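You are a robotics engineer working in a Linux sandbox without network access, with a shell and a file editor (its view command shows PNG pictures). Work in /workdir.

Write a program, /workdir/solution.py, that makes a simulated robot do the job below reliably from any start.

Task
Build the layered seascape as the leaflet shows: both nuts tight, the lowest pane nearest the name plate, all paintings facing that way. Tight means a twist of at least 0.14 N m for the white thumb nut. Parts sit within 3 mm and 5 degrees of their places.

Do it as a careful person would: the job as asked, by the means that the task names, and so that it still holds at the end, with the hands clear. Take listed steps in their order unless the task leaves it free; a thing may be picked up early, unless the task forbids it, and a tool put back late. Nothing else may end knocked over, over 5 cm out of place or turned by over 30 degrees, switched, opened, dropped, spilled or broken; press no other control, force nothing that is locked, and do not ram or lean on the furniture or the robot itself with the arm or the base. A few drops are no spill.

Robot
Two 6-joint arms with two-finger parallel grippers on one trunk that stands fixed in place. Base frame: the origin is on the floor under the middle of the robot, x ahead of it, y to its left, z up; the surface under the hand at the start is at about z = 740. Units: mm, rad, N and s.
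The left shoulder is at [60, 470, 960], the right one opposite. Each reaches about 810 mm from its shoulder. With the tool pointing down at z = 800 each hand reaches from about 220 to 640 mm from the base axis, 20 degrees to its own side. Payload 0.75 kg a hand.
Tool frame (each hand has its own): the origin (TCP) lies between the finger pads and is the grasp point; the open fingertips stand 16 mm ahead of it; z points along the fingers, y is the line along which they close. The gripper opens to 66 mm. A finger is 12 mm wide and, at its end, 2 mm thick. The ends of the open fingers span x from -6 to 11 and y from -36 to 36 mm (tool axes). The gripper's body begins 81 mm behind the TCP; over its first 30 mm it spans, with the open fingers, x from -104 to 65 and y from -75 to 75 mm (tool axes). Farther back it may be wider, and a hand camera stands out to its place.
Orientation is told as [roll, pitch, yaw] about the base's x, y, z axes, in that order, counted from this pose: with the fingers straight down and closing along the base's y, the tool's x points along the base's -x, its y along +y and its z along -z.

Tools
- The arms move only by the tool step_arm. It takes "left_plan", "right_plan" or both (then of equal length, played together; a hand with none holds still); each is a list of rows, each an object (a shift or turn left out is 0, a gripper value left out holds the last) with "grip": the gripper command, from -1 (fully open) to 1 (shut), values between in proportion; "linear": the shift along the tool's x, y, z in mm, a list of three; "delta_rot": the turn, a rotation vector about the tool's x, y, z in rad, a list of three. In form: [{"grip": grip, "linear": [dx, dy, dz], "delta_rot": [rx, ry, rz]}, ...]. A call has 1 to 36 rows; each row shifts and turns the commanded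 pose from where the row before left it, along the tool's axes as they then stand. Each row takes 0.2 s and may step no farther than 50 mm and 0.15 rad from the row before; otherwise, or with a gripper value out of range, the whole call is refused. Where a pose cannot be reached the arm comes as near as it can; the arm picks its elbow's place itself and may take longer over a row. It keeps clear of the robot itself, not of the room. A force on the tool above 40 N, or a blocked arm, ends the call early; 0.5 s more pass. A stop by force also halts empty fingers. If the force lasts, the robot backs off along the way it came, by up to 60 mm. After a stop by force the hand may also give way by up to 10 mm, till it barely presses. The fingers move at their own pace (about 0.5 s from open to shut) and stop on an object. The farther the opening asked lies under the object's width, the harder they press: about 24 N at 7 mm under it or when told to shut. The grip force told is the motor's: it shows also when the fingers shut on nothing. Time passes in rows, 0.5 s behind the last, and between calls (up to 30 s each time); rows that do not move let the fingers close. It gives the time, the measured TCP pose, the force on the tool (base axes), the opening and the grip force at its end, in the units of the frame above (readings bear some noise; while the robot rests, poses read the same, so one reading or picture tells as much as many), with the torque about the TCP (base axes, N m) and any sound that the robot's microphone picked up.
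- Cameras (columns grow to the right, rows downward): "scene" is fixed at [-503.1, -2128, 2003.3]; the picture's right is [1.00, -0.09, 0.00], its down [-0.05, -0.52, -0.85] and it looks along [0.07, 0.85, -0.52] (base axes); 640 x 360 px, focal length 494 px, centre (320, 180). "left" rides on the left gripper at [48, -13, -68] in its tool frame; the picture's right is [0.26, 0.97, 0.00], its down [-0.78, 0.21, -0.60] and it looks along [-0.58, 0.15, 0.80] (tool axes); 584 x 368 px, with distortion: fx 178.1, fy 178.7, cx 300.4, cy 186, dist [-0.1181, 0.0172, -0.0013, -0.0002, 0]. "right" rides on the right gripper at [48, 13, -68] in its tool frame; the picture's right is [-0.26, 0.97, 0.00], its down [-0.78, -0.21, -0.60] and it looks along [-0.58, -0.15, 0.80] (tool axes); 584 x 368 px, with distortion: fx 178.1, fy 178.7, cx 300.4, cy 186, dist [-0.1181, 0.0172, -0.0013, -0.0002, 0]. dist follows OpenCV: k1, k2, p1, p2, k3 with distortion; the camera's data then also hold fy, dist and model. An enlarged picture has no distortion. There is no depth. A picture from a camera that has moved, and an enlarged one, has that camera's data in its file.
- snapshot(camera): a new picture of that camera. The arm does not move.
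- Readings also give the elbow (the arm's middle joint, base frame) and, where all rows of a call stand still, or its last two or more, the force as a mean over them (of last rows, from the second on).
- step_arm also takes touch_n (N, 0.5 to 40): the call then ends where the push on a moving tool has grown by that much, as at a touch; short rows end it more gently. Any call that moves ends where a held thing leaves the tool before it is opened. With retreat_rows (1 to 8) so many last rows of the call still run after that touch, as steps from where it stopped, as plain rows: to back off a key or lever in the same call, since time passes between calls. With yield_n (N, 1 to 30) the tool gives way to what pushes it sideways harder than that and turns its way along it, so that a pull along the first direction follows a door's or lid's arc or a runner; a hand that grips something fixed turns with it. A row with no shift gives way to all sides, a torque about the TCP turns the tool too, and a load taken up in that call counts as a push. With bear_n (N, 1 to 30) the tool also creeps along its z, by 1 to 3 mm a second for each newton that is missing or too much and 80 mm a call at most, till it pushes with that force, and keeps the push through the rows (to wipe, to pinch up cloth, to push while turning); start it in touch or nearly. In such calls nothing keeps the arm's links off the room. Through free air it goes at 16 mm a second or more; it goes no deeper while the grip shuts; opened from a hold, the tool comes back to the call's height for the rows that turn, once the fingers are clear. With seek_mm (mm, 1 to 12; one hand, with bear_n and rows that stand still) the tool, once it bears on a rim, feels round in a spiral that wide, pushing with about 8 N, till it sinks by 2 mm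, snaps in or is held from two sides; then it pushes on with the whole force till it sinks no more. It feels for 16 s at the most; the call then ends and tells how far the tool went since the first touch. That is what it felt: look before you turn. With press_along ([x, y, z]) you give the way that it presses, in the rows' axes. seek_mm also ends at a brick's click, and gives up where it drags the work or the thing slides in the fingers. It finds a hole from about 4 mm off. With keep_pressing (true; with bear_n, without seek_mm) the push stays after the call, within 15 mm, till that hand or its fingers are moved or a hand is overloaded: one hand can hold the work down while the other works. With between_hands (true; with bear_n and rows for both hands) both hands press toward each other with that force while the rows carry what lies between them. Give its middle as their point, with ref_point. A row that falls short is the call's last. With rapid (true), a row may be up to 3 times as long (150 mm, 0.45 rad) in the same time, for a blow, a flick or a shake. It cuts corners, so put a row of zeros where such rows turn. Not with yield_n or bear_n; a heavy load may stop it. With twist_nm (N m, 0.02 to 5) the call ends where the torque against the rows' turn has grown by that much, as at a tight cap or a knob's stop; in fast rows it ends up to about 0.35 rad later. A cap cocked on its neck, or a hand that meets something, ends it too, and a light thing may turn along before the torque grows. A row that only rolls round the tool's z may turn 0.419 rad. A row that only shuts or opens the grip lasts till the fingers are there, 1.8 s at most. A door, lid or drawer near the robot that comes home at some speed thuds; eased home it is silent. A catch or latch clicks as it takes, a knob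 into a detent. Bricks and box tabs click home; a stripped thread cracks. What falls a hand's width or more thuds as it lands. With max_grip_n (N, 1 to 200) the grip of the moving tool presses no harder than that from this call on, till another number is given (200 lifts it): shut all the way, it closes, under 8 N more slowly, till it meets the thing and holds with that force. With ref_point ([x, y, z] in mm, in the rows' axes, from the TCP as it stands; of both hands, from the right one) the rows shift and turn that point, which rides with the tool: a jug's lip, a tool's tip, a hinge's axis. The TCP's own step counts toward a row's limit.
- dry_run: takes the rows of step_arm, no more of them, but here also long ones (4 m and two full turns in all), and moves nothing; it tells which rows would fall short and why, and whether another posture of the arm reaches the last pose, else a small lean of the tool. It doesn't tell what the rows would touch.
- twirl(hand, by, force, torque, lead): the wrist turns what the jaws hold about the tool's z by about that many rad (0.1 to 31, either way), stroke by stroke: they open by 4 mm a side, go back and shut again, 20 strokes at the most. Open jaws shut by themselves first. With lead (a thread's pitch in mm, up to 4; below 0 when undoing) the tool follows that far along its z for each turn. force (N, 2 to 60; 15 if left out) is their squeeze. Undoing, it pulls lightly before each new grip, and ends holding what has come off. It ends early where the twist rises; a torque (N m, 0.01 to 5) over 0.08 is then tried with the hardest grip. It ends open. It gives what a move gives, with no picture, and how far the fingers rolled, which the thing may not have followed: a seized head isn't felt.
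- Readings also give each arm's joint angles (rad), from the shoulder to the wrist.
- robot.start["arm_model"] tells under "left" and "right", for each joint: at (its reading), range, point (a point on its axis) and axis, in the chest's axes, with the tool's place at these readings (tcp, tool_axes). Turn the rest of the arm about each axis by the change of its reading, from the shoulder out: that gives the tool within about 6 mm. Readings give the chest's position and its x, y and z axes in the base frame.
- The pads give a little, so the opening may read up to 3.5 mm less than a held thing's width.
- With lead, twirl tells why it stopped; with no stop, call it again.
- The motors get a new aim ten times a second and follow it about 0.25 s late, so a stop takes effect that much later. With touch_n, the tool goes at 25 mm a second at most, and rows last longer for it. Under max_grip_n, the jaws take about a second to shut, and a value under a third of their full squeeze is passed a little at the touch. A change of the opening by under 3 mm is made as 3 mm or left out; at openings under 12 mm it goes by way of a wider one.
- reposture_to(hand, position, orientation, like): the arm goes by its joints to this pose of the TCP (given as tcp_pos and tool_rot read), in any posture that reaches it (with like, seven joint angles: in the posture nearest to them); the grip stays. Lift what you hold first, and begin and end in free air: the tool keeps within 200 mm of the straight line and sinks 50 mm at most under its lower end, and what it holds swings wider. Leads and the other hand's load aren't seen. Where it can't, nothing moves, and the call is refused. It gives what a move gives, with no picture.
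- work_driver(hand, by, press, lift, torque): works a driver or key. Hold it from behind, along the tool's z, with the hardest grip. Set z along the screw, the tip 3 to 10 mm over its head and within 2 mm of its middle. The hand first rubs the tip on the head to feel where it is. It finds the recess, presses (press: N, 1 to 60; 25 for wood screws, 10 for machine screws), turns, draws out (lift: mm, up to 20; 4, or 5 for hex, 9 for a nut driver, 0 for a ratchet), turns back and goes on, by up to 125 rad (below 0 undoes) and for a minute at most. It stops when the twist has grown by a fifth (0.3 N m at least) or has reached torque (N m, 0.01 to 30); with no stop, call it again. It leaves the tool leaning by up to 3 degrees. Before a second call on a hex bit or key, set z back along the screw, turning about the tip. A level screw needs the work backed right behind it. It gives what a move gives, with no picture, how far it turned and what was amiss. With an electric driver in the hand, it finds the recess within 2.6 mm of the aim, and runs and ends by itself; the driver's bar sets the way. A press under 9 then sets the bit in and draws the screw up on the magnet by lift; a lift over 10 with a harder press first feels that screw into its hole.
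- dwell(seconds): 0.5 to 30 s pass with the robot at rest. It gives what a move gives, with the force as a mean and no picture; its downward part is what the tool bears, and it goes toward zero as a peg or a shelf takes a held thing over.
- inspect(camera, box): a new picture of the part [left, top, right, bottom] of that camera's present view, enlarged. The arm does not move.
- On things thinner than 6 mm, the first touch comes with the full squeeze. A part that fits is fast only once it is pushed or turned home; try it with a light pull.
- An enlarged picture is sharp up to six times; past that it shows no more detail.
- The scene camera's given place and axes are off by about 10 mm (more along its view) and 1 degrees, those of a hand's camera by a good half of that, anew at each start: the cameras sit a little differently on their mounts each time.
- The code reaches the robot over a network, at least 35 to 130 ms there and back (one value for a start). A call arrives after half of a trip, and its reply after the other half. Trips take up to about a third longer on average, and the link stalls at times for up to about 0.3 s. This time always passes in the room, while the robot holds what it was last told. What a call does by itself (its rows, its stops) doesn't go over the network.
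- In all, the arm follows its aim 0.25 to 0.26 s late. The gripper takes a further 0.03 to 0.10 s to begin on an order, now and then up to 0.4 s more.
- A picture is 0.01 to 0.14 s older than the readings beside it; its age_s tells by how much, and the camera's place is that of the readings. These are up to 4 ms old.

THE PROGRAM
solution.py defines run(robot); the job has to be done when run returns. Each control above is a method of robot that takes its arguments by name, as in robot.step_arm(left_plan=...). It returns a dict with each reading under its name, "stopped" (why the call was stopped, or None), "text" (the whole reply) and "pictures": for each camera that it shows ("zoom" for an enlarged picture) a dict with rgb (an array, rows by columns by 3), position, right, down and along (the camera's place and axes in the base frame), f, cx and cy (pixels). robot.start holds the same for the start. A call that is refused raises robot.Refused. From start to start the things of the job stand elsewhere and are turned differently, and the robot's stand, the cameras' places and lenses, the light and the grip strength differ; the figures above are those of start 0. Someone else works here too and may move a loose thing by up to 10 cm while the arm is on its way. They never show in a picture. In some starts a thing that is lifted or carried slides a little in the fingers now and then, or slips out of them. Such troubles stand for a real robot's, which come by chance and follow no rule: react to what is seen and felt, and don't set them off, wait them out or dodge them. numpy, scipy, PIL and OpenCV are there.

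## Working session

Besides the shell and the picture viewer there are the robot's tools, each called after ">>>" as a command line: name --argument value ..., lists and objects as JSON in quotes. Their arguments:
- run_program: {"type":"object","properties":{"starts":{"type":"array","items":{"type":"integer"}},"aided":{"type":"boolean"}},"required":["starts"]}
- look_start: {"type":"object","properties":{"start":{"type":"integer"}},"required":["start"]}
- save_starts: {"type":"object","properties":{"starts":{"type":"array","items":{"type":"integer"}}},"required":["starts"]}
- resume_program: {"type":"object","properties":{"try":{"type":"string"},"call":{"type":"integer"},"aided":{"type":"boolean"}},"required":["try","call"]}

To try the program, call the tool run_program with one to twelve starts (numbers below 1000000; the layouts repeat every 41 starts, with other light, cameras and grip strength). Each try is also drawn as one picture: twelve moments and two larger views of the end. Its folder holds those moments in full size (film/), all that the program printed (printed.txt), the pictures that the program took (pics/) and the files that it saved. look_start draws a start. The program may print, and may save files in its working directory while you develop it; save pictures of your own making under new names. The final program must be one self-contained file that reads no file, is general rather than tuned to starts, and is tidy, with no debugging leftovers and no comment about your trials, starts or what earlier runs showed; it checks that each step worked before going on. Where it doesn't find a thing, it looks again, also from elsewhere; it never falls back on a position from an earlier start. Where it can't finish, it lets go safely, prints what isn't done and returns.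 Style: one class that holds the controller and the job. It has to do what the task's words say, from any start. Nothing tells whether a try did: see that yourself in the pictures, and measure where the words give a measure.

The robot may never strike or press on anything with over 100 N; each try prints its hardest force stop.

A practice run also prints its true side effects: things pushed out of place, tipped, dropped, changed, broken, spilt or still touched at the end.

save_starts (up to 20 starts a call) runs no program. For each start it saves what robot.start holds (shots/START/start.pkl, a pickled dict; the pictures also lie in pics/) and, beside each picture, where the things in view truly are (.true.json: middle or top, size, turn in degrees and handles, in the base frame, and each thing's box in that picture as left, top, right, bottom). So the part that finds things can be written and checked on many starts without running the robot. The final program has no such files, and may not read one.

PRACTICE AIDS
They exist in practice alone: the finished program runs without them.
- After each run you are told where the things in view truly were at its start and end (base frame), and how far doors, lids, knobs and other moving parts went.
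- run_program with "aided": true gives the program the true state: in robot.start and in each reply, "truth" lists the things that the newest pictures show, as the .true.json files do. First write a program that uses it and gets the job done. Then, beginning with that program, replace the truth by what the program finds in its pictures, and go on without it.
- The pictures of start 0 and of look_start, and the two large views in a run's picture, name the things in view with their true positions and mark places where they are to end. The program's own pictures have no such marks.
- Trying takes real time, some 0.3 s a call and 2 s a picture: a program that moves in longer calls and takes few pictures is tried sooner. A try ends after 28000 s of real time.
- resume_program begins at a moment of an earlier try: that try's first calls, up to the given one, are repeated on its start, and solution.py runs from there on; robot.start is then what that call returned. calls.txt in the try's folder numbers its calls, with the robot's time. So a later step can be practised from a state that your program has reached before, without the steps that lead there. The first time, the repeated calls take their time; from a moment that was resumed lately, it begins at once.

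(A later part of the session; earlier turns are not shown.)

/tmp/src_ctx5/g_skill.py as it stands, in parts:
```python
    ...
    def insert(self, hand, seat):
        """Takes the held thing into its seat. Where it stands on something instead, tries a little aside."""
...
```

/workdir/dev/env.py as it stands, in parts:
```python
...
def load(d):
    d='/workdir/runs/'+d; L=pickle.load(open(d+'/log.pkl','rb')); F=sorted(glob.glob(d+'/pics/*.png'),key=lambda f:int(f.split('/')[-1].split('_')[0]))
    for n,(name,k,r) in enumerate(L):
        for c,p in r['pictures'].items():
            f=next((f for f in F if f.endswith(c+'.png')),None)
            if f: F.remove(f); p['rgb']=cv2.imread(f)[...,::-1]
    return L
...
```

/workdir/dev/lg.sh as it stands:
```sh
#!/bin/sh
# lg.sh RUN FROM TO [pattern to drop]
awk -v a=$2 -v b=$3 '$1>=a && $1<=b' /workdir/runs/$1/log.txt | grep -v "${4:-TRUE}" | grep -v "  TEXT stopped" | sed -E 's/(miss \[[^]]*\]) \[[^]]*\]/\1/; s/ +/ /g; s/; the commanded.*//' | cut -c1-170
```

```bash
cd /workdir; cat dev/raw.py; cat dev/rp.py; python3 - <<'E'
import pickle,glob,numpy as np,sys
sys.path.insert(0,'/workdir')
np.set_printoptions(suppress=True,linewidth=200,precision=0)
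for s in (42,59,78,51):
    for n in ('found','rails','near','nuts','sand','lighthouse'):
        try: d=pickle.load(open(f'runs/022_start{s}/ck_{n}.pkl','rb'))
        except FileNotFoundError: continue
        print(s,n.ljust(6)[:6],*[f"{h[0]} {a.trim[0]*1e3} {a.trim[1]*1e3}" for h,a in d['arms'].items()])
E
```

```text
import pickle,sys,numpy as np
np.set_printoptions(suppress=True,linewidth=200,precision=3)
exec(open('/workdir/src/a_geom.py').read())
L=pickle.load(open(f'/workdir/runs/{sys.argv[1]}/log.pkl','rb')); h=sys.argv[2]; a,b=int(sys.argv[3]),int(sys.argv[4])
C=reading_pose(L[0][2],h)
for n,(name,k,r) in enumerate(L):
    if name=='reposture_to' and k['hand']==h: C=pose(Rotation.from_euler('xyz',k['orientation']).as_rotvec(),k['position'])@DOWN
    if name=='step_arm' and h+'_plan' in k:
        for row in k[h+'_plan']: C=C@pose(row.get('delta_rot',(0,0,0)),row.get('linear',(0,0,0)))
    if r.get('stopped') : C=reading_pose(r,h)
    if a<=n<=b and 'left_tcp_pos' in r:
        q=backward(h,reading_pose(r,h)); c=backward(h,C)
        print(n,name,len(k.get(h+'_plan',[])),'t',r['t'],'pos',np.array(r[h+'_tcp_pos']),'cmd',C[:3,3].round(1),'q',q,'c-q',((c-q)*1000).round(0),'F',r[h+'_wrist_force'])
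# replay of a logged run: replies and pictures in the logged order, whatever is asked
exec(open('/workdir/dev/env.py').read())
import glob
class Stop(BaseException): pass
class Replay:
    Refused=ZeroDivisionError
    def __init__(s,run,upto=1e9):
        s.L=pickle.load(open(f'/workdir/runs/{run}/log.pkl','rb')); s.n=0; s.upto=upto; st=int(run.split('start')[1])
        s.files=sorted(glob.glob(f'/workdir/runs/{run}/pics/*.png')); s.dir=f'/workdir/runs/{run}/pics'
        s.pics=[(f,json.load(open(f[:-3]+'json'))) for f in s.files]; s.k=0
        s.start=s.fill(s.L[0][2])
    def fill(s,r):
        r=dict(r); out={}
        for c,p in r['pictures'].items():
            for f,j in s.pics:
                if f.endswith(c+'.png') and np.allclose(j['position'],p['position'],atol=.06) and abs(j['f']-p['f'])<.06 and abs(j['cx']-p['cx'])<.06: out[c]={**p,'rgb':cv2.imread(f)[...,::-1]}; break
            else: out[c]={**p,'rgb':np.zeros((368,584,3),np.uint8)}
        r['pictures']=out; return r
    def __getattr__(s,name):
        def f(**k):
            if s.n>=min(s.upto,len(s.L)-1): raise Stop
            s.n+=1; assert s.L[s.n][0]==name,(s.n,name,s.L[s.n][0]); return s.fill(s.L[s.n][2])
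        return f
def replay(run,upto):
    "steps through the log without the program's logic; gives builder and the views taken"
    R=Replay(run); B=SeascapeBuilder(R); views=[]
    for n in range(1,upto+1):
        name,k,_=R.L[n]; r=B.call(name)
        if name in('snapshot','inspect'): v=B.view_of(k['camera'],list(r['pictures'].values())[0]); v.n=n; views.append(v)
    return B,views
def surveyed(run):
    R=Replay(run); n=[i for i,l in enumerate(R.L) if l[0]=='snapshot'][13]; B,V=replay(run,n)
    for v in V[::2]: B.see_fingers(v)
    assert B.find_base(V) and B.find_board(V); return B,V,R
42 found  l [-1. -4.  0.  0. -3. -2.] [ 0.  0.  4. -0. -1.  1.] r [ 1. -3. -2.  2. -1. -1.] [ 1.  1.  2. -1. -3.  2.]
42 rails  l [ 0. -8.  6.  2. -0.  2.] [-1.  0.  0.  1. -6. -0.] r [-0. -2. -2.  2.  2. -5.] [-0.  0. -1.  1. -0. -2.]
42 near   l [ 1. -7.  7. -2. -1.  7.] [ 0. -0.  3. -4. -6.  6.] r [-0. -2. -2.  2.  2. -4.] [ 0.  0. -0.  1.  0. -0.]
42 nuts   l [ 2. -6.  8.  0. -2.  2.] [ 2.  1.  6. -0. -7.  0.] r [ 1.  0. -3.  3. -2.  1.] [-0.  2.  1.  2.  1.  0.]
42 sand   l [ 2. -6.  8.  0. -2.  2.] [ 2.  1.  6. -0. -7.  0.] r [-0. -6.  1.  1.  5. -4.] [-1. -1.  2.  1.  2. -3.]
42 lighth l [ 3. -2. -3.  3. -4.  0.] [ 1.  1.  3.  2. -1.  1.] r [-2. -1. -8.  3.  5. -5.] [-2. -1. -3.  3.  3. -2.]
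59 found  l [-1. -4. -5. -2. -2.  1.] [-0.  2.  1. -2.  1.  1.] r [ 1.  3. -3. -1. -0.  1.] [ 2.  1. -5.  1. -0.  2.]
59 rails  l [-1. -3. -3.  0. -2. -1.] [-2. -1. -1. -1.  1.  1.] r [ 0. -2. -5.  3. -1.  2.] [-1.  2. -3. -0. -2. -0.]
59 near   l [-1. -3. -3.  0. -2. -1.] [-2. -1. -1. -1.  1.  1.] r [  1.  -8.   3.   2.  12. -58.] [ -1.  -6.   8.   1.  11. -54.]
59 nuts   l [-1. -0. -2. -0.  2. -1.] [-2.  7. -8. -1. -1.  0.] r [-20.  -0. -10.  -2.  26. -75.] [-13.  -5.  -8.  -2.  26. -70.]
78 found  l [ 0. -3.  2.  1.  0. -0.] [ 1. -1.  1. -1. -3.  4.] r [0. 0. 1. 0. 2. 0.] [-0. -0. -1. -0. -2.  3.]
78 rails  l [ 2. -2. -3.  2.  3.  0.] [ 3.  3. -5. -0.  1.  4.] r [ 1. -4.  3. -1.  0. -0.] [-1. -3.  1.  1. -3.  2.]
78 near   l [  1.   7. -14.   3.   5.   3.] [  1.   8. -11.   2.   5.   3.] r [-2. -2.  4.  1. -1. -3.] [-3. -3.  2.  3. -1. -2.]
78 nuts   l [ 4.  5. -6.  4. -2.  7.] [ 2.  6. -5.  2. -2.  4.] r [-2. -6.  9.  2. -2.  0.] [-2. -8.  9.  1. -3. -0.]
78 sand   l [ 4.  5. -6.  4. -2.  7.] [ 2.  6. -5.  2. -2.  4.] r [-2. -2.  1.  1.  6. -2.] [-2. -4. -3.  2.  2.  0.]
51 found  l [-1. -6.  2.  2.  2. -2.] [ 2. -3.  1. -2. -2.  1.] r [-1. -2. -1. -2.  0. -1.] [ 0.  0.  3. -1. -0.  2.]
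51 rails  l [ 0. -6.  2.  0.  5.  3.] [ 1. -1. -4. -4. -1.  1.] r [ 0. -6.  5. -0. -0.  1.] [-0. -3. -1. -2.  0. -1.]
51 near   l [-1. -6. -4.  7.  5. -2.] [ -1.   3.  -8.  -1.  -1. -11.] r [ 0. -6.  5. -0. -0.  1.] [-0. -3. -1. -2.  0. -1.]
51 nuts   l [-2. -2. -3.  2.  5. -3.] [-1. -2. -6. -2.  2. -4.] r [ 1. -5. 10.  3. -2.  2.] [ 1. -8.  9. -2. -3. -2.]
51 sand   l [-2. -2. -3.  2.  5. -3.] [-1. -2. -6. -2.  2. -4.] r [ 1. -6. 10. -0.  1.  2.] [-0. -6.  4. -1. -3.  3.]
51 lighth l [ -3.   4. -21.  -2.  12.  -3.] [ -1.   6. -19.  -1.  10.   2.] r [ 3. -4.  4. -2.  2.  1.] [ 1. -4.  1.  0.  2.  4.]
```

```bash
cd /workdir; dev/lg.sh 022_start59 126 226 "TRUE.*\(rail\|nut\|board\|leaflet\|bar\|pane\|shirt\|glass\)\|see \|STAGE\|PLAN\|->" | cut -c1-150 | head -120
```

```text
126 SEATED rail
126 MARK rails t 212.6
126 DRAG
126 TAKE_HOLD base
127 travel right True [511.51 -52.71 822.95] miss [-0.83 -0.37 -2.6 ]
129 glide right True miss [ 0.12 0.09 -0.26] F [3.3, 1.8, 5.1] op 37.8 
130 glide right True miss [ 0.31 -0.21 -0.11] F [2.8, 2.3, 4.8] op 37.8 
131 glide right True miss [ 0.01 -0.32 -0.15] F [2.5, 2.1, 4.8] op 37.8 
133 glide right True miss [6.82 1.34 9.03] F [19.2, 11.8, -4.9] op 20.9 
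135 glide right True miss [1.71 1.68 4.08] F [-1.1, 0.6, -7.5] op 37.9 
136 TRUE seascape base [467.0, -78.0, 778.0] yaw -178.0 z [750.0, 806.0] tilt=0
136 MATCH base
136 SEATED light bar
136 TAKE_HOLD base
137 travel right True [470.58 -75.88 825. ] miss [ 0.62 -0.84 -1.2 ]
139 glide right True miss [-0.63 0.08 -1.16] F [2.5, 2.7, 4.8] op 37.9 
140 glide right True miss [-1.85 -0.64 -2. ] F [-5.6, -5.4, 3.9] op 37.9 
141 glide right True miss [ 0.19 -0.18 -0.88] F [-2.6, -1.7, 4.5] op 37.9 
143 roll right -2.32 None at -2.23 twist -1.287 op 27.4 33.3 F [6.8, 8.3, 6.9] tool [ 1.07 1.47 38.35]
145 glide right True miss [0.36 0.78 2.64] F [0.1, 1.2, -7.3] op 37.5 
146 TRUE seascape base [472.0, -79.0, 778.0] yaw -120.0 z [750.0, 806.0] tilt=0
146 MATCH base
146 SEATED light bar
146 TAKE_HOLD base
147 travel right True [475.61 -78.73 824.9 ] miss [ 0.04 0.27 -3.11]
149 glide right True miss [ 0.22 -1.28 -0.58] F [1.9, 2.2, 5.0] op 37.5 
150 glide right True miss [ 0.68 -0.78 -1.39] F [-1.9, -2.3, 3.5] op 37.5 
151 glide right True miss [ 0.46 -0.59 -0.38] F [0.1, -0.9, 4.4] op 37.5 
153 roll right 0.81 None at 0.87 twist -0.793 op 24.9 33.1 F [-16.8, -14.4, 3.4] tool [-1.68 0.81 38.95]
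154 TEXT right hand out of reach, approached as far as the arm can: row 1 (row 1: the arm can't take that pose from this posture; short by 0.0 mm and 
155 glide right True miss [0.35 0.86 2.75] F [-0.9, -0.3, -7.1] op 37.7 
156 TRUE seascape base [473.0, -80.0, 778.0] yaw -111.0 z [750.0, 806.0] tilt=0
156 MATCH base
156 SEATED light bar
156 TAKE_HOLD base
157 travel right True [475.66 -79.15 824.85] miss [1.01 0.21 1.63]
159 glide right True miss [ 0.43 -1.04 -1.65] F [3.5, 1.8, 4.6] op 37.7 
160 glide right True miss [ 0.58 -1.15 -1.95] F [-14.8, -14.8, 1.9] op 37.7 
161 glide right True miss [ 1.67 1.53 -0.57] F [-9.1, -9.5, 5.0] op 37.7 
163 roll right 0.84 None at 0.96 twist -0.845 op 22.3 33.0 F [-7.6, -4.5, 4.4] tool [ 1.26 2.03 39.05]
165 glide right True miss [0.5 0.46 1.13] F [0.6, 1.2, -6.4] op 38.4 
166 TRUE seascape base [473.0, -79.0, 778.0] yaw -108.0 z [750.0, 806.0] tilt=0
166 MATCH base
166 SEATED light bar
166 TAKE_HOLD base
167 travel right True [476.14 -78.27 824.85] miss [-0.39 0.08 -0.97]
169 glide right True miss [ 0.08 -1.1 -3.84] F [3.3, 2.7, 5.0] op 38.4 
170 glide right True miss [ 0.66 0.69 -1.09] F [-14.4, -13.8, 3.3] op 38.4 
171 glide right True miss [ 1.55 1.57 -0.83] F [-15.8, -16.2, 1.4] op 38.4 
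173 roll right 0.82 None at 0.94 twist -0.97 op 22.0 33.1 F [3.4, 2.8, 6.8] tool [ 0.76 2.19 38.87]
175 glide right True miss [-0.11 -0.66 1.7 ] F [0.3, -0.7, -7.5] op 37.9 
176 TRUE seascape base [474.0, -78.0, 778.0] yaw -106.0 z [750.0, 806.0] tilt=0
176 MATCH base
176 SEATED light bar
176 TAKE_HOLD base
177 travel right True [476.65 -77.83 824.81] miss [0.72 0.79 1.41]
179 glide right True miss [-1.7 -2.05 -3.06] F [2.7, 3.5, 4.3] op 37.9 
180 glide right True miss [ 0.39 0.54 -0.21] F [-11.1, -11.0, 3.4] op 37.9 
181 glide right True miss [ 0.38 0.34 -0.49] F [-14.3, -13.8, 4.3] op 37.9 
183 roll right 0.81 None at 0.93 twist -0.883 op 21.6 33.0 F [2.5, 2.1, 6.1] tool [ 1.09 2.03 39.18]
185 glide right True miss [-0.14 1.32 3.6 ] F [-0.4, -0.7, -7.0] op 37.7 
186 TRUE seascape base [474.0, -77.0, 778.0] yaw -103.0 z [750.0, 806.0] tilt=0
186 MATCH base
186 SEATED light bar
186 TAKE_HOLD base
187 travel right True [473.25 -76.05 824.41] miss [ 0.41 -1.44 -1.95]
189 glide right True miss [-0.72 -0.51 -4.31] F [2.3, 2.6, 4.6] op 37.7 
190 glide right True miss [-0.83 -0.96 -4.42] F [-0.9, -0.2, 4.4] op 37.7 
191 glide right True miss [-0.12 -0.04 -0.06] F [-1.5, -1.0, 8.4] op 37.2 
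193 glide right True miss [ 7.27 -0.06 3.51] F [19.7, 16.6, -5.6] op 21.0 
195 glide right True miss [2.49 2. 5.85] F [6.9, 5.5, -6.4] op 37.9 
196 TRUE seascape base [469.0, -80.0, 778.0] yaw -104.0 z [750.0, 806.0] tilt=0
196 MATCH base
196 SEATED light bar
196 DRAG
196 TAKE_HOLD base
197 travel right True [469.36 -78.32 824.35] miss [-0.63 1.46 1.23]
199 glide right True miss [-1.51 -0.65 -2.55] F [0.5, 0.5, 4.4] op 37.9 
200 glide right True miss [-1.75 -2.21 -4.48] F [-9.0, -8.8, 4.0] op 37.9 
201 glide right True miss [ 0.36 -0.02 -0.28] F [-1.5, -1.9, 6.5] op 37.8 
203 glide right True miss [11.34 -2. 2.79] F [-0.2, -9.3, -4.3] op 20.9 
205 glide right True miss [4.03 6.32 0.24] F [-0.5, -1.4, -7.7] op 37.9 
206 TRUE seascape base [385.0, -22.0, 778.0] yaw -106.0 z [750.0, 806.0] tilt=0
206 MATCH base
206 SEATED light bar
206 TAKE_HOLD base
207 travel right True [389.95 -20.94 824.94] miss [ 4.5 7.51 12.51]
209 glide right True miss [ 3.96 4.82 -2.69] F [2.0, 3.4, 3.1] op 37.9 
210 glide right True miss [4.56 4.93 2.41] F [13.0, 17.6, -3.1] op 37.9 
211 glide right True miss [ 3.52 3.56 -0.13] F [2.0, 2.5, 4.5] op 37.9 
213 roll right 0.98 None at 1.1 twist -0.873 op 22.3 33.1 F [-8.0, -10.0, 6.9] tool [ 1.71 2.78 39.16]
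215 glide right True miss [3.03 5.05 1.35] F [-1.3, -0.9, -7.4] op 38.4 
216 TRUE seascape base [386.0, -20.0, 778.0] yaw -106.0 z [750.0, 806.0] tilt=0
216 MATCH base
216 SEATED light bar
216 TAKE_HOLD base
217 travel right True [389.77 -19.32 824.89] miss [3.05 3.41 0.83]
219 glide right True miss [ 0.78 1.67 -1.31] F [1.8, 2.5, 4.8] op 38.4 
220 glide right True miss [ 0.44 0.89 -2.26] F [-0.2, -2.1, 5.0] op 38.4 
221 glide right True miss [0.65 1.8 0.28] F [1.0, 1.9, 3.5] op 38.4 
223 roll right 0.99 None at 1.1 twist -0.896 op 22.3 32.7 F [1.0, 1.2, 6.9] tool [ 0.57 1.46 39.65]
225 glide right True miss [2.67 3.26 2.94] F [2.8, 4.2, -6.4] op 38.2 
226 TRUE seascape base [386.0, -19.0, 778.0] yaw -105.0 z [750.0, 806.0] tilt=0
226 MATCH base
226 SEATED light bar
226 MARK near t 373.8
226 MOUNT nut
226 PICK nut
226 TAKE_HOLD nut
```

```bash
cd /workdir; grep -c "out of reach" runs/022*/log.txt | tr '\n' ' '; echo; cat > dev/ins.sh <<'E'
#!/bin/sh
# ins.sh RUN FROM TO : glides in base frame
awk -v a=$2 -v b=$3 '$1>=a && $1<=b' /workdir/runs/$1/log.txt | grep "in base\|ENTERED ->\|False\|None\|TEXT\|TRUE.*\(${4:-pane}\)\|travel" | grep -v "^[0-9]* [A-Z_]* -> None" | sed -E 's/ +/ /g; s/glide (l|r)[a-z]* True //; s/(miss \[[^]]*\]) \[[^]]*\]/\1/; s/ F \[[^]]*\] op [0-9.]*//; s/in base //' | cut -c1-130
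E
chmod +x dev/ins.sh; dev/ins.sh 022_start42 263 300; grep "see base" runs/022_start42/log.txt | awk '$1>263 && $1<280' | cut -c1-170
```

```text
runs/022_start42/log.txt:0 runs/022_start43/log.txt:11 runs/022_start44/log.txt:0 runs/022_start45/log.txt:0 runs/022_start46/log.txt:3 runs/022_start49/log.txt:2 runs/022_start51/log.txt:0 runs/022_start59/log.txt:1 runs/022_start60/log.txt:0 runs/022_start65/log.txt:0 runs/022_start78/log.txt:0 runs/022_start79/log.txt:0 
263 TRUE sand pane [371.0, 20.0, 844.0] yaw -93.0 z [814.0, 874.0] tilt=5
264 miss [ 0.57 -0.57 -1.32] (-65.3,1.9,61.9|3.9,3.8,-90.3)
265 TRUE sand pane [371.0, 18.0, 836.0] yaw -93.0 z [806.0, 865.0] tilt=4
266 miss [-0.27 0.24 -0.49] (-66.4,2.8,55.7|3.9,4.0,-89.8)
267 miss [0.31 0.4 1.38] (-65.6,3.1,49.1|4.2,4.0,-89.5)
268 miss [ 0.53 1.36 -1.98] (-65.4,-0.6,45.8|4.1,3.8,-90.0)
269 miss [2.04 2.61 6.8 ] (-63.8,2.1,47.9|1.7,1.1,-90.1)
270 TRUE sand pane [373.0, 20.0, 821.0] yaw -93.0 z [794.0, 848.0] tilt=2
270 ENTERED -> False
271 miss [ 0.41 1.49 -0.9 ] (-63.4,3.1,63.0|1.2,0.8,-90.2)
272 travel right True [369.07 16.99 865.04] miss [ 0.12 1.11 -1.65]
274 miss [1.34 1.87 5.4 ] (-64.5,4.7,68.7|4.5,4.0,-89.8)
275 TRUE sand pane [372.0, 21.0, 843.0] yaw -93.0 z [812.0, 873.0] tilt=6
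276 miss [-0.46 -0.27 -2.91] (-66.6,2.1,53.3|3.6,3.9,-90.1)
277 miss [ 0.72 0.12 -0.84] (-65.2,2.6,46.9|3.9,3.8,-89.9)
278 miss [-0.03 0.56 -2.2 ] (-66.0,-1.3,45.6|4.2,3.9,-89.5)
279 miss [1.45 1.96 6.49] (-64.3,1.2,47.6|1.6,0.9,-89.9)
280 TRUE sand pane [372.0, 19.0, 821.0] yaw -93.0 z [794.0, 848.0] tilt=2
280 ENTERED -> False
281 miss [-0.08 0.29 0.86] (-64.4,1.3,64.7|1.2,0.7,-89.7)
282 travel right True [367.74 17.18 865.08] miss [ 0.82 0.03 -2.12]
283 TRUE sand pane [370.0, 20.0, 844.0] yaw -93.0 z [813.0, 874.0] tilt=5
284 miss [ 0.04 -0. 1.17] (-67.0,2.4,64.4|4.0,3.8,-89.8)
285 TRUE sand pane [369.0, 19.0, 838.0] yaw -93.0 z [807.0, 869.0] tilt=6
286 miss [-1.02 -0.27 -0.08] (-68.2,2.2,56.2|4.1,4.1,-89.9)
287 miss [-0.93 1.21 4.77] (-68.2,4.0,52.6|4.4,4.4,-89.8)
288 TRUE sand pane [368.0, 20.0, 826.0] yaw -93.0 z [798.0, 854.0] tilt=3
288 ENTERED -> False
289 miss [1.22 1.2 0.2 ] (-67.4,4.0,63.9|0.9,0.6,-89.9)
290 travel right True [370.32 14.05 866.11] miss [-0.57 0.87 -2.17]
291 TRUE sand pane [371.0, 18.0, 845.0] yaw -93.0 z [813.0, 877.0] tilt=7
292 miss [-0.13 -1.5 -3.67] (-65.3,0.3,59.6|3.8,4.1,-89.9)
293 TRUE sand pane [372.0, 15.0, 835.0] yaw -93.0 z [803.0, 867.0] tilt=7
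294 miss [ 0.34 -1.23 -0.36] (-64.9,0.5,55.9|3.7,4.1,-90.1)
295 miss [-0.07 -1.57 -0.01] (-64.9,0.2,47.7|4.1,3.8,-89.9)
296 miss [-0.75 2.09 1.02] (-65.6,-0.3,48.8|4.5,4.0,-89.9)
297 miss [0.26 1.76 1.28] (-64.7,-0.1,42.3|1.0,0.6,-90.2)
298 miss [0.94 0.75 9.52] (-64.0,0.3,41.6|0.3,0.2,-90.1)
299 TRUE sand pane [373.0, 17.0, 818.0] yaw -93.0 z [790.0, 845.0] tilt=3
299 ENTERED -> False
300 miss [0.42 0.95 0.65] (-64.5,1.7,64.5|1.0,2.5,-89.8)
265   see base True 0.77/336/1.2 0.77/336/1.0 0.77/336/0.5 moved (0.1,-0.3,0.1|-0.1,-0.1,-0.1) pose (435.1,18.5,750.3|-0.1,0.0,-2.5)
270   see base True 0.73/334/0.9 0.73/334/0.7 0.74/334/0.6 moved (-0.2,-0.1,0.3|-0.1,-0.0,-0.0) pose (435.0,18.5,750.3|-0.1,-0.0,-2.5)
273   see base True 0.74/317/0.6 0.75/316/0.5 0.75/317/0.4 moved (-0.0,-0.1,0.2|-0.0,-0.0,-0.0) pose (435.0,18.4,750.3|-0.1,-0.0,-2.6)
275   see base True 0.76/328/0.8 0.76/329/0.6 0.76/329/0.4 moved (-0.2,0.1,0.0|-0.0,-0.0,0.0) pose (434.9,18.5,750.3|-0.1,-0.0,-2.6)
```

```bash
cd /workdir; dev/ins.sh 022_start42 445 475 "hill"; echo; dev/ins.sh 022_start78 564 595 "surf\|base"
```

```text
445 miss [-0.69 -0.51 -0.23] (207.6,-274.8,33.4|0.2,0.1,-86.6)
446 travel right True [478.74 0.36 923.17] miss [ 1.76 1.7 -4.4 ]
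447 TRUE hill pane [481.0, 10.0, 873.0] yaw -93.0 z [813.0, 932.0] tilt=4
448 miss [0.61 0.44 0.82] (44.5,2.7,64.0|3.8,3.8,-90.0)
449 TRUE hill pane [480.0, 10.0, 868.0] yaw -93.0 z [808.0, 927.0] tilt=5
450 miss [ 0.14 -0.15 -4.17] (43.6,1.9,52.0|3.5,3.9,-89.9)
451 miss [ 0.57 -0.06 -1.97] (44.5,2.2,45.7|3.8,3.8,-89.9)
452 miss [-0.22 0.59 -3.01] (43.8,-1.5,44.7|3.9,3.9,-90.0)
453 miss [2.76 1.08 5.77] (47.2,1.1,46.9|1.5,1.1,-90.4)
454 TRUE hill pane [483.0, 13.0, 851.0] yaw -93.0 z [794.0, 908.0] tilt=2
454 ENTERED -> False
455 miss [-0.15 1.96 0.35] (47.0,2.4,63.8|1.3,0.9,-90.1)
456 travel right True [478.89 2.33 921.54] miss [-0.31 -0.82 -3.74]
457 TRUE hill pane [479.0, 10.0, 872.0] yaw -93.0 z [812.0, 933.0] tilt=6
458 miss [-0.86 0.04 -5.77] (42.5,2.0,57.4|3.4,4.0,-90.2)
459 TRUE hill pane [479.0, 11.0, 861.0] yaw -93.0 z [800.0, 921.0] tilt=6
460 miss [-0.87 -0.41 -0.71] (42.8,2.0,55.5|3.7,4.1,-90.0)
461 miss [ 0.84 -0.2 0.22] (45.0,2.3,47.9|4.0,3.9,-89.9)
462 miss [ 0.14 0.15 -1.18] (44.6,-1.8,46.5|4.1,3.7,-90.0)
463 miss [2.61 0.82 6.25] (46.8,0.8,47.4|1.4,1.2,-90.4)
464 TRUE hill pane [482.0, 13.0, 850.0] yaw -93.0 z [793.0, 908.0] tilt=2
464 ENTERED -> False
465 miss [0.65 2.07 3.97] (47.5,3.4,67.5|1.8,1.3,-90.0)
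466 travel right True [477.73 2.33 921.27] miss [ 0.01 -0.07 -0.81]
467 TRUE hill pane [479.0, 11.0, 875.0] yaw -93.0 z [814.0, 936.0] tilt=6
468 miss [ 0.98 -0.48 0.35] (43.9,1.7,63.5|3.8,3.8,-90.2)
469 TRUE hill pane [480.0, 11.0, 867.0] yaw -93.0 z [806.0, 927.0] tilt=6
470 miss [ 1.1 0.04 -0.23] (43.9,2.3,56.0|3.8,3.9,-90.2)
471 miss [0.73 1.11 0.07] (44.0,3.9,47.9|4.3,3.8,-89.8)
472 miss [ 0.24 0.98 -0.44] (43.8,-1.0,47.3|4.4,3.6,-89.7)
473 miss [1.89 2.4 6.4 ] (45.8,2.5,47.6|1.9,0.9,-90.4)
474 TRUE hill pane [481.0, 14.0, 851.0] yaw -93.0 z [793.0, 908.0] tilt=2
474 ENTERED -> False
475 miss [1.73 2.3 5.66] (48.1,5.1,69.3|2.5,0.9,-90.1)

564 travel right True [ 300. -330. 1000.] miss [ 0.26 -0.05 -0.82]
565 travel left True [385.12 12.33 878.3 ] miss [-3.62 -1.04 -1.51]
566 TRUE surf pane [379.0, 1.0, 845.0] yaw -79.0 z [808.0, 881.0] tilt=5
567 miss [-2.24 0.21 -4.23] (-46.4,-1.5,59.0|-3.9,-3.6,-90.1)
568 TRUE surf pane [383.0, -7.0, 841.0] yaw -79.0 z [802.0, 880.0] tilt=8
569 miss [-2.35 0.21 -0.66] (-46.4,-1.9,55.6|-4.1,-3.8,-89.9)
570 miss [-0.72 -1.05 0.08] (-45.2,-3.1,47.8|-3.9,-3.5,-89.9)
571 miss [-1.42 -3.65 1.61] (-46.3,-1.8,49.3|-4.4,-4.2,-90.3)
572 miss [-1.16 -3.06 3.22] (-45.8,-2.4,44.2|-1.4,-1.3,-90.2)
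573 miss [ 0.72 -2.95 10.32] (-43.5,-4.5,42.3|-0.7,-1.4,-90.3)
574 TRUE surf pane [386.0, -11.0, 825.0] yaw -79.0 z [790.0, 861.0] tilt=4
574 ENTERED -> False
575 miss [-1.01 -0.78 -0.81] (-44.9,-5.2,63.3|-1.2,-1.8,-90.3)
576 travel left True [387.66 5.25 887.37] miss [-0.89 -0.37 -0.81]
577 TRUE surf pane [385.0, -6.0, 855.0] yaw -79.0 z [817.0, 894.0] tilt=7
578 miss [-0.21 -1.03 0.34] (-44.5,-3.7,63.6|-4.1,-4.0,-89.8)
579 TRUE surf pane [385.0, -8.0, 848.0] yaw -79.0 z [809.0, 887.0] tilt=8
580 miss [-0.07 1.02 -2.54] (-43.7,-1.2,53.7|-3.7,-3.8,-89.8)
581 miss [-0.44 0.66 -0.5 ] (-44.5,-1.5,47.2|-3.8,-3.6,-89.9)
582 miss [-0.78 -1.03 -0.24] (-45.2,1.3,47.5|-4.0,-3.7,-90.0)
583 miss [-1.03 -0.97 0.5 ] (-45.0,0.3,41.5|-0.7,-1.0,-90.0)
584 miss [ 0.86 -2.74 9.95] (-43.6,-4.2,41.9|-0.7,-1.0,-89.9)
585 TRUE surf pane [386.0, -10.0, 826.0] yaw -79.0 z [791.0, 860.0] tilt=3
585 ENTERED -> False
586 miss [-1.8 -0.36 -1.16] (-45.8,-4.1,63.0|-0.8,-1.1,-89.9)
587 travel left True [386.73 5.37 888.45] miss [-1.06 -0.61 -0.98]
588 TRUE surf pane [383.0, -6.0, 856.0] yaw -79.0 z [818.0, 894.0] tilt=7
589 miss [ 0.32 0.08 -0.15] (-44.8,-2.7,63.1|-3.9,-4.0,-89.8)
590 TRUE surf pane [385.0, -6.0, 848.0] yaw -78.0 z [810.0, 887.0] tilt=7
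591 miss [ 0.4 0.11 -0.32] (-44.7,-2.6,55.9|-3.9,-4.0,-89.6)
592 miss [-0.56 0.33 -0.47] (-45.8,-2.0,47.3|-3.9,-3.7,-90.3)
593 miss [-1. -1.07 -0.11] (-46.5,1.1,47.6|-4.0,-3.8,-90.4)
594 miss [-0.35 -0.56 0.15] (-45.7,0.5,41.2|-0.9,-0.8,-90.2)
595 miss [ 0.96 -1.9 9.16] (-44.3,-3.5,41.1|-0.6,-1.1,-90.0)
```

```bash
cd /workdir; grep "see surf\|see base\|see board\|PLAN" runs/022_start78/log.txt | awk '$1>=556 && $1<590' | cut -c1-170; ls runs/022_start78/ov57*.jpg
```

```text
556   see base True 0.67/365/0.9 0.67/365/0.6 0.67/365/0.9 moved (0.1,-0.1,0.2|0.0,-0.0,-0.1) pose (429.4,14.1,750.0|-0.2,0.1,11.8)
556 PLAN surf pane ('left', 0, 0.2, 21.0, '(-4.2,0.0,57.5|-12.6,0.0,179.6)')
558   see board True 0.86/160/2.2 moved (-1.2,-1.3,0.6|-0.1,0.1,-0.0) pose (606.2,35.7,750.0|0.0,-0.0,0.0)
558   see surf pane True 0.61/90/0.9 0.62/95/0.8 0.62/94/0.4 moved (-0.1,-0.4,-0.0|-0.3,-0.0,0.1) pose (-215.2,275.2,-0.0|-0.2,0.2,-89.9)
566   see surf pane True 0.41/69/1.1 0.63/67/2.6 0.69/56/1.6 moved (-10.4,-0.6,-6.7|-0.2,2.9,-0.1) pose (-14.0,0.6,61.9|179.0,0.2,16.6)
566   see base True 0.65/348/2.1 0.66/349/1.4 0.66/349/0.7 moved (-0.0,-2.2,0.3|-0.2,0.0,-0.2) pose (429.6,13.2,750.0|-0.2,0.2,11.7)
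568   see surf pane True 0.69/55/1.0 0.69/55/0.7 0.70/54/0.5 moved (0.4,-0.0,-1.1|0.1,-0.5,0.1) pose (-13.8,0.6,63.1|179.1,0.0,15.8)
568   see base True 0.66/325/0.8 0.66/326/0.7 0.67/326/0.6 moved (0.2,-0.1,0.2|0.0,0.0,-0.1) pose (429.7,13.1,750.0|-0.2,0.2,11.7)
574   see surf pane True 0.58/52/2.1 0.62/52/1.5 0.65/49/1.1 moved (0.7,-0.2,-0.5|-0.1,-0.8,-0.0) pose (-13.2,0.8,63.7|179.2,0.1,14.6)
574   see base True 0.59/362/1.1 0.59/363/1.1 0.60/364/0.9 moved (-0.2,-0.7,0.3|-0.1,0.1,-0.1) pose (429.7,13.0,750.0|-0.2,0.3,11.6)
577   see surf pane True 0.66/55/0.3 0.65/57/0.5 0.65/66/1.0 moved (0.1,-0.0,-0.4|0.0,-0.0,-0.0) pose (-13.1,0.8,64.1|179.2,0.1,14.6)
577   see base True 0.64/296/0.7 0.64/296/0.7 0.64/296/0.7 moved (-0.2,-0.4,0.4|-0.1,0.0,-0.0) pose (429.7,13.0,750.0|-0.2,0.3,11.6)
579   see surf pane True 0.66/56/0.8 0.68/57/0.9 0.70/57/0.5 moved (0.2,-0.1,-0.3|-0.0,-0.2,-0.0) pose (-12.9,0.9,64.4|179.2,0.1,14.4)
579   see base True 0.62/304/0.6 0.62/304/0.6 0.63/304/0.6 moved (-0.2,-0.0,0.1|-0.0,0.1,0.0) pose (429.7,13.0,750.0|-0.2,0.3,11.6)
585   see surf pane True 0.64/52/0.4 0.64/51/0.7 0.67/50/0.6 moved (0.2,-0.0,-0.4|-0.0,-0.1,-0.0) pose (-12.8,0.9,64.8|179.2,0.2,14.2)
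585   see base True 0.59/358/1.0 0.60/359/0.9 0.60/359/0.6 moved (0.2,-0.5,0.1|-0.1,0.0,-0.0) pose (429.8,12.9,750.0|-0.2,0.3,11.6)
588   see surf pane True 0.64/56/0.4 0.64/56/0.3 0.68/64/1.2 moved (0.1,-0.0,-0.1|0.0,-0.1,0.0) pose (-12.7,1.0,65.0|179.3,0.2,14.2)
588   see base True 0.63/299/1.0 0.63/299/0.9 0.64/299/0.8 moved (-0.6,-0.4,0.3|-0.1,0.1,-0.0) pose (429.7,12.9,750.0|-0.2,0.3,11.5)
runs/022_start78/ov574.jpg
runs/022_start78/ov577.jpg
runs/022_start78/ov579.jpg
```

View /workdir/runs/022_start78/ov579.jpg

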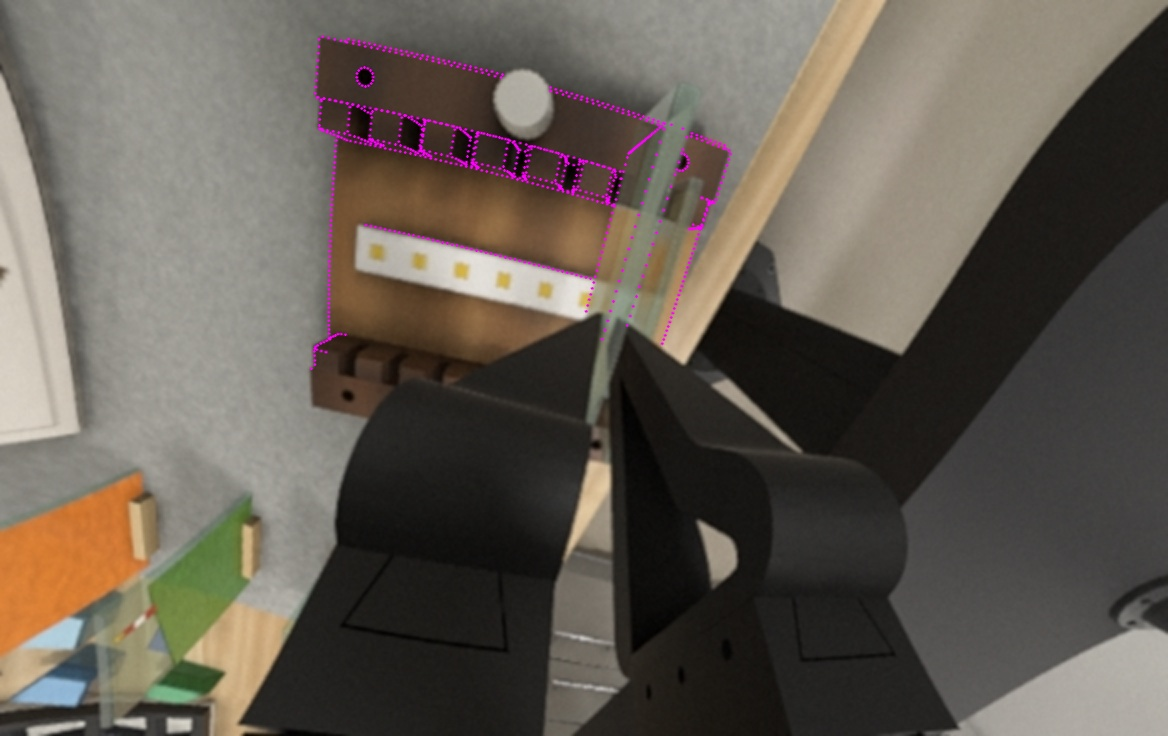

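```bash
cd /workdir; for r in 65:607 51:492; do s=${r%:*}; a=${r#*:}; echo == $s; grep "see \|PLAN\|LOCATE\|MATCH\|travel\|TRUE.*\(base\|sunset\)" runs/022_start$s/log.txt | awk -v a=$a '$1>=a' | sed -E 's/ +/ /g' | cut -c1-150 | head -22; done; echo == 46; grep "see \|PLAN\|LOCATE\|MATCH\|STOP\|TRUE.*\(base\|boat\)" runs/022_start46/log.txt | awk '$1>=399' | sed -E 's/ +/ /g' | cut -c1-150 | grep -n "False\|None\|STOP\|PLAN\|TRUE.*base"
```

```text
== 65
607 see base True 0.73/114/0.7 0.74/116/0.6 0.74/116/0.5 moved (0.2,0.2,-0.3|0.0,-0.0,0.0) pose (427.7,16.2,750.1|-0.2,0.2,7.8)
607 see hill pane True 0.66/102/0.7 0.66/102/0.4 0.66/102/0.1 moved (0.2,0.1,0.1|0.1,0.0,-0.1) pose (44.0,-0.1,31.0|0.1,-0.1,-90.1)
607 PLAN sunset pane ('left', 0, 6.9, 21.0, '(-8.7,0.0,112.8|-73.2,0.0,164.4)')
608 travel left True [651.43 332.23 897.77] miss [ 0.06 -0.45 3.25]
609 see board True 0.80/80/2.0 moved (-1.2,0.5,-0.1|0.0,0.2,0.0) pose (604.0,28.8,750.0|-0.0,0.0,0.0)
609 see sunset pane True 0.63/65/2.7 0.63/65/2.0 0.65/63/1.0 moved (0.5,0.6,0.0|-1.7,0.0,-0.1) pose (47.4,294.6,0.0|-1.3,1.3,-90.0)
615 travel right True [ 300. -330. 1000.] miss [-1.23 -3.04 3.04]
616 travel left True [491.22 41.72 931.82] miss [ 0.51 -0.61 -2.58]
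617 TRUE sunset pane [494.0, 30.0, 880.0] yaw -82.0 z [814.0, 945.0] tilt=5
617 see sunset pane True 0.70/109/0.9 0.70/109/0.8 0.70/111/0.5 moved (1.0,-0.0,-0.0|-0.0,-0.4,0.0) pose (-75.9,0.0,81.4|164.6,-0.0,72.8)
617 see base None 0.82/12/0.7 0.84/11/0.5 0.82/11/0.4 moved (0.0,-0.0,0.0|-0.0,0.0,0.0) pose (427.5,16.3,750.1|-0.2,0.2,7.8)
617 LOCATE base
618 travel left True [ 300. 330. 1000.] miss [-2.08 1.14 -1.67]
619 travel right True [390. -33.12 973.29] miss [-2.13 -0.81 -2.64]
620 TRUE sunset pane [330.0, 332.0, 957.0] yaw 180.0 z [871.0, 1042.0] tilt=48
620 MATCH base
620 MATCH -> False
621 travel right True [415.61 -92.53 946.83] miss [0.01 0.76 0.51]
622 TRUE sunset pane [330.0, 332.0, 956.0] yaw 180.0 z [871.0, 1041.0] tilt=47
622 MATCH base
622 MATCH -> False
623 travel right True [379.33 -25.45 972.65] miss [ 1.61 -1.36 -2.56]
== 51
492 see base True 0.72/77/0.7 0.72/79/0.6 0.72/77/0.5 moved (0.0,0.4,-0.3|0.0,0.0,-0.0) pose (451.6,33.5,750.4|0.1,0.3,-6.5)
492 see hill pane True 0.62/65/0.7 0.62/64/0.4 0.63/65/0.4 moved (-0.0,-0.1,0.1|0.2,0.0,0.1) pose (43.9,0.0,31.0|0.1,-0.1,-89.9)
492 PLAN sunset pane ('left', 0, 6.0, 21.0, '(-8.7,0.0,112.8|-73.2,0.0,164.4)')
493 travel left True [646.61 324.92 897.66] miss [0.23 2.25 0.76]
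494 see board True 0.88/56/0.5 moved (0.8,0.2,0.2|0.0,-0.1,0.0) pose (596.9,21.6,750.0|-0.0,-0.0,-0.6)
494 see sunset pane True 0.53/97/2.9 0.63/98/3.9 0.66/97/1.7 moved (0.8,-1.8,0.0|-3.0,-0.0,0.2) pose (45.7,294.2,0.0|-2.3,2.3,-89.8)
500 travel right True [ 300. -330. 1000.] miss [-0.89 0.32 0.73]
501 travel left True [519.66 41.75 930.03] miss [-2.51 -0.17 -9.59]
502 TRUE sunset pane [516.0, 26.0, 873.0] yaw -97.0 z [808.0, 939.0] tilt=5
502 see sunset pane True 0.69/56/1.6 0.70/57/1.2 0.73/56/0.8 moved (-0.6,-0.0,0.5|0.0,0.1,-0.0) pose (-74.7,0.0,79.1|-164.4,-0.0,-73.2)
502 see base None 0.98/4/0.4 0.99/4/0.4 1.00/5/0.2 moved (0.0,-0.0,0.0|-0.0,0.0,0.0) pose (451.5,33.5,750.4|0.1,0.3,-6.5)
502 LOCATE base
503 travel left True [ 300. 330. 1000.] miss [ 1.04 -1.91 -0.5 ]
504 travel right True [412.54 -16.36 972.95] miss [-1.84 -1.34 0.25]
505 TRUE sunset pane [334.0, 327.0, 960.0] yaw 180.0 z [875.0, 1046.0] tilt=47
505 MATCH base
505 MATCH -> False
506 travel right True [438.45 -74.45 947.54] miss [ 0.46 -0.39 0.9 ]
507 TRUE sunset pane [334.0, 327.0, 959.0] yaw 180.0 z [874.0, 1045.0] tilt=47
507 MATCH base
507 MATCH -> False
508 travel right True [402.19 -7.2 972.69] miss [ 0.56 -0.86 0.88]
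== 46
3:399 PLAN boat pane ('left', 0, 0.2, 21.0, '(-5.4,0.0,80.8|-25.1,0.0,178.2)')
43:443 see boat pane False 0.11/64/0.7 0.19/66/1.4 0.28/64/1.6 moved (-0.0,-0.0,0.0|0.0,-0.0,-0.0) pose (10.3,-0.0,77.5|179.1,0.9,-14.6)
46:445 see boat pane False 0.12/64/0.2 0.15/64/0.8 0.25/62/1.9 moved (0.0,0.0,0.0|-0.0,-0.0,0.0) pose (10.3,-0.0,77.5|179.1,0.9,-14.6)
48:451 TRUE seascape base [436.0, 21.0, 778.0] yaw -88.0 z [750.0, 806.0] tilt=0
50:451 see boat pane False 0.19/64/1.3 0.25/64/1.8 0.39/74/1.5 moved (0.0,0.0,-0.0|-0.0,0.0,0.0) pose (10.3,-0.0,77.5|179.1,0.9,-14.6)
52:454 TRUE seascape base [427.0, 33.0, 778.0] yaw -85.0 z [750.0, 806.0] tilt=0
56:456 TRUE seascape base [419.0, 46.0, 778.0] yaw -82.0 z [750.0, 806.0] tilt=0
58:456 see boat pane False 0.24/77/1.2 0.33/75/2.3 0.33/75/0.8 moved (-0.0,-0.0,0.0|-0.0,0.0,-0.0) pose (23.5,-1.4,76.9|-176.7,-2.7,27.8)
59:456 see base False 0.11/194/0.6 0.15/195/1.9 0.58/174/3.0 moved (0.0,-0.0,-0.0|-0.0,-0.0,-0.0) pose (428.7,33.3,749.8|-0.6,0.2,4.3)
60:462 TRUE seascape base [419.0, 47.0, 778.0] yaw -82.0 z [750.0, 806.0] tilt=0
62:462 see boat pane False 0.26/76/1.6 0.34/76/2.2 0.35/73/1.2 moved (0.0,-0.0,0.0|-0.0,0.0,0.0) pose (23.5,-1.4,76.9|-176.7,-2.7,27.8)
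63:462 see base False 0.15/172/1.7 0.23/183/3.0 0.59/173/2.8 moved (0.0,-0.0,0.0|-0.0,0.0,0.0) pose (428.7,33.3,749.8|-0.6,0.2,4.3)
64:465 TRUE seascape base [410.0, 55.0, 778.0] yaw -78.0 z [750.0, 806.0] tilt=0
67:465 see base False 0.13/198/0.7 0.15/196/1.7 0.30/186/3.2 moved (-0.0,0.0,0.0|0.0,0.0,-0.0) pose (428.7,33.3,749.8|-0.6,0.2,4.3)
69:466 STOPPED step_arm stopped in row 4 (left hand): the force on the tool passed its limit at 40 N (the readings are from after the stop); the commande
70:469 TRUE seascape base [396.0, 73.0, 778.0] yaw -77.0 z [750.0, 806.0] tilt=0
73:469 MATCH -> False
74:471 STOPPED step_arm stopped in row 5 (left hand): the force on the tool passed its limit at 40 N (the readings are from after the stop); the commande
75:473 TRUE seascape base [399.0, 73.0, 778.0] yaw -81.0 z [750.0, 806.0] tilt=0
78:473 MATCH -> False
81:477 MATCH -> False
84:479 MATCH -> False
86:479 MATCH -> False
88:479 MATCH -> False
90:479 MATCH -> False
92:479 MATCH -> False
```

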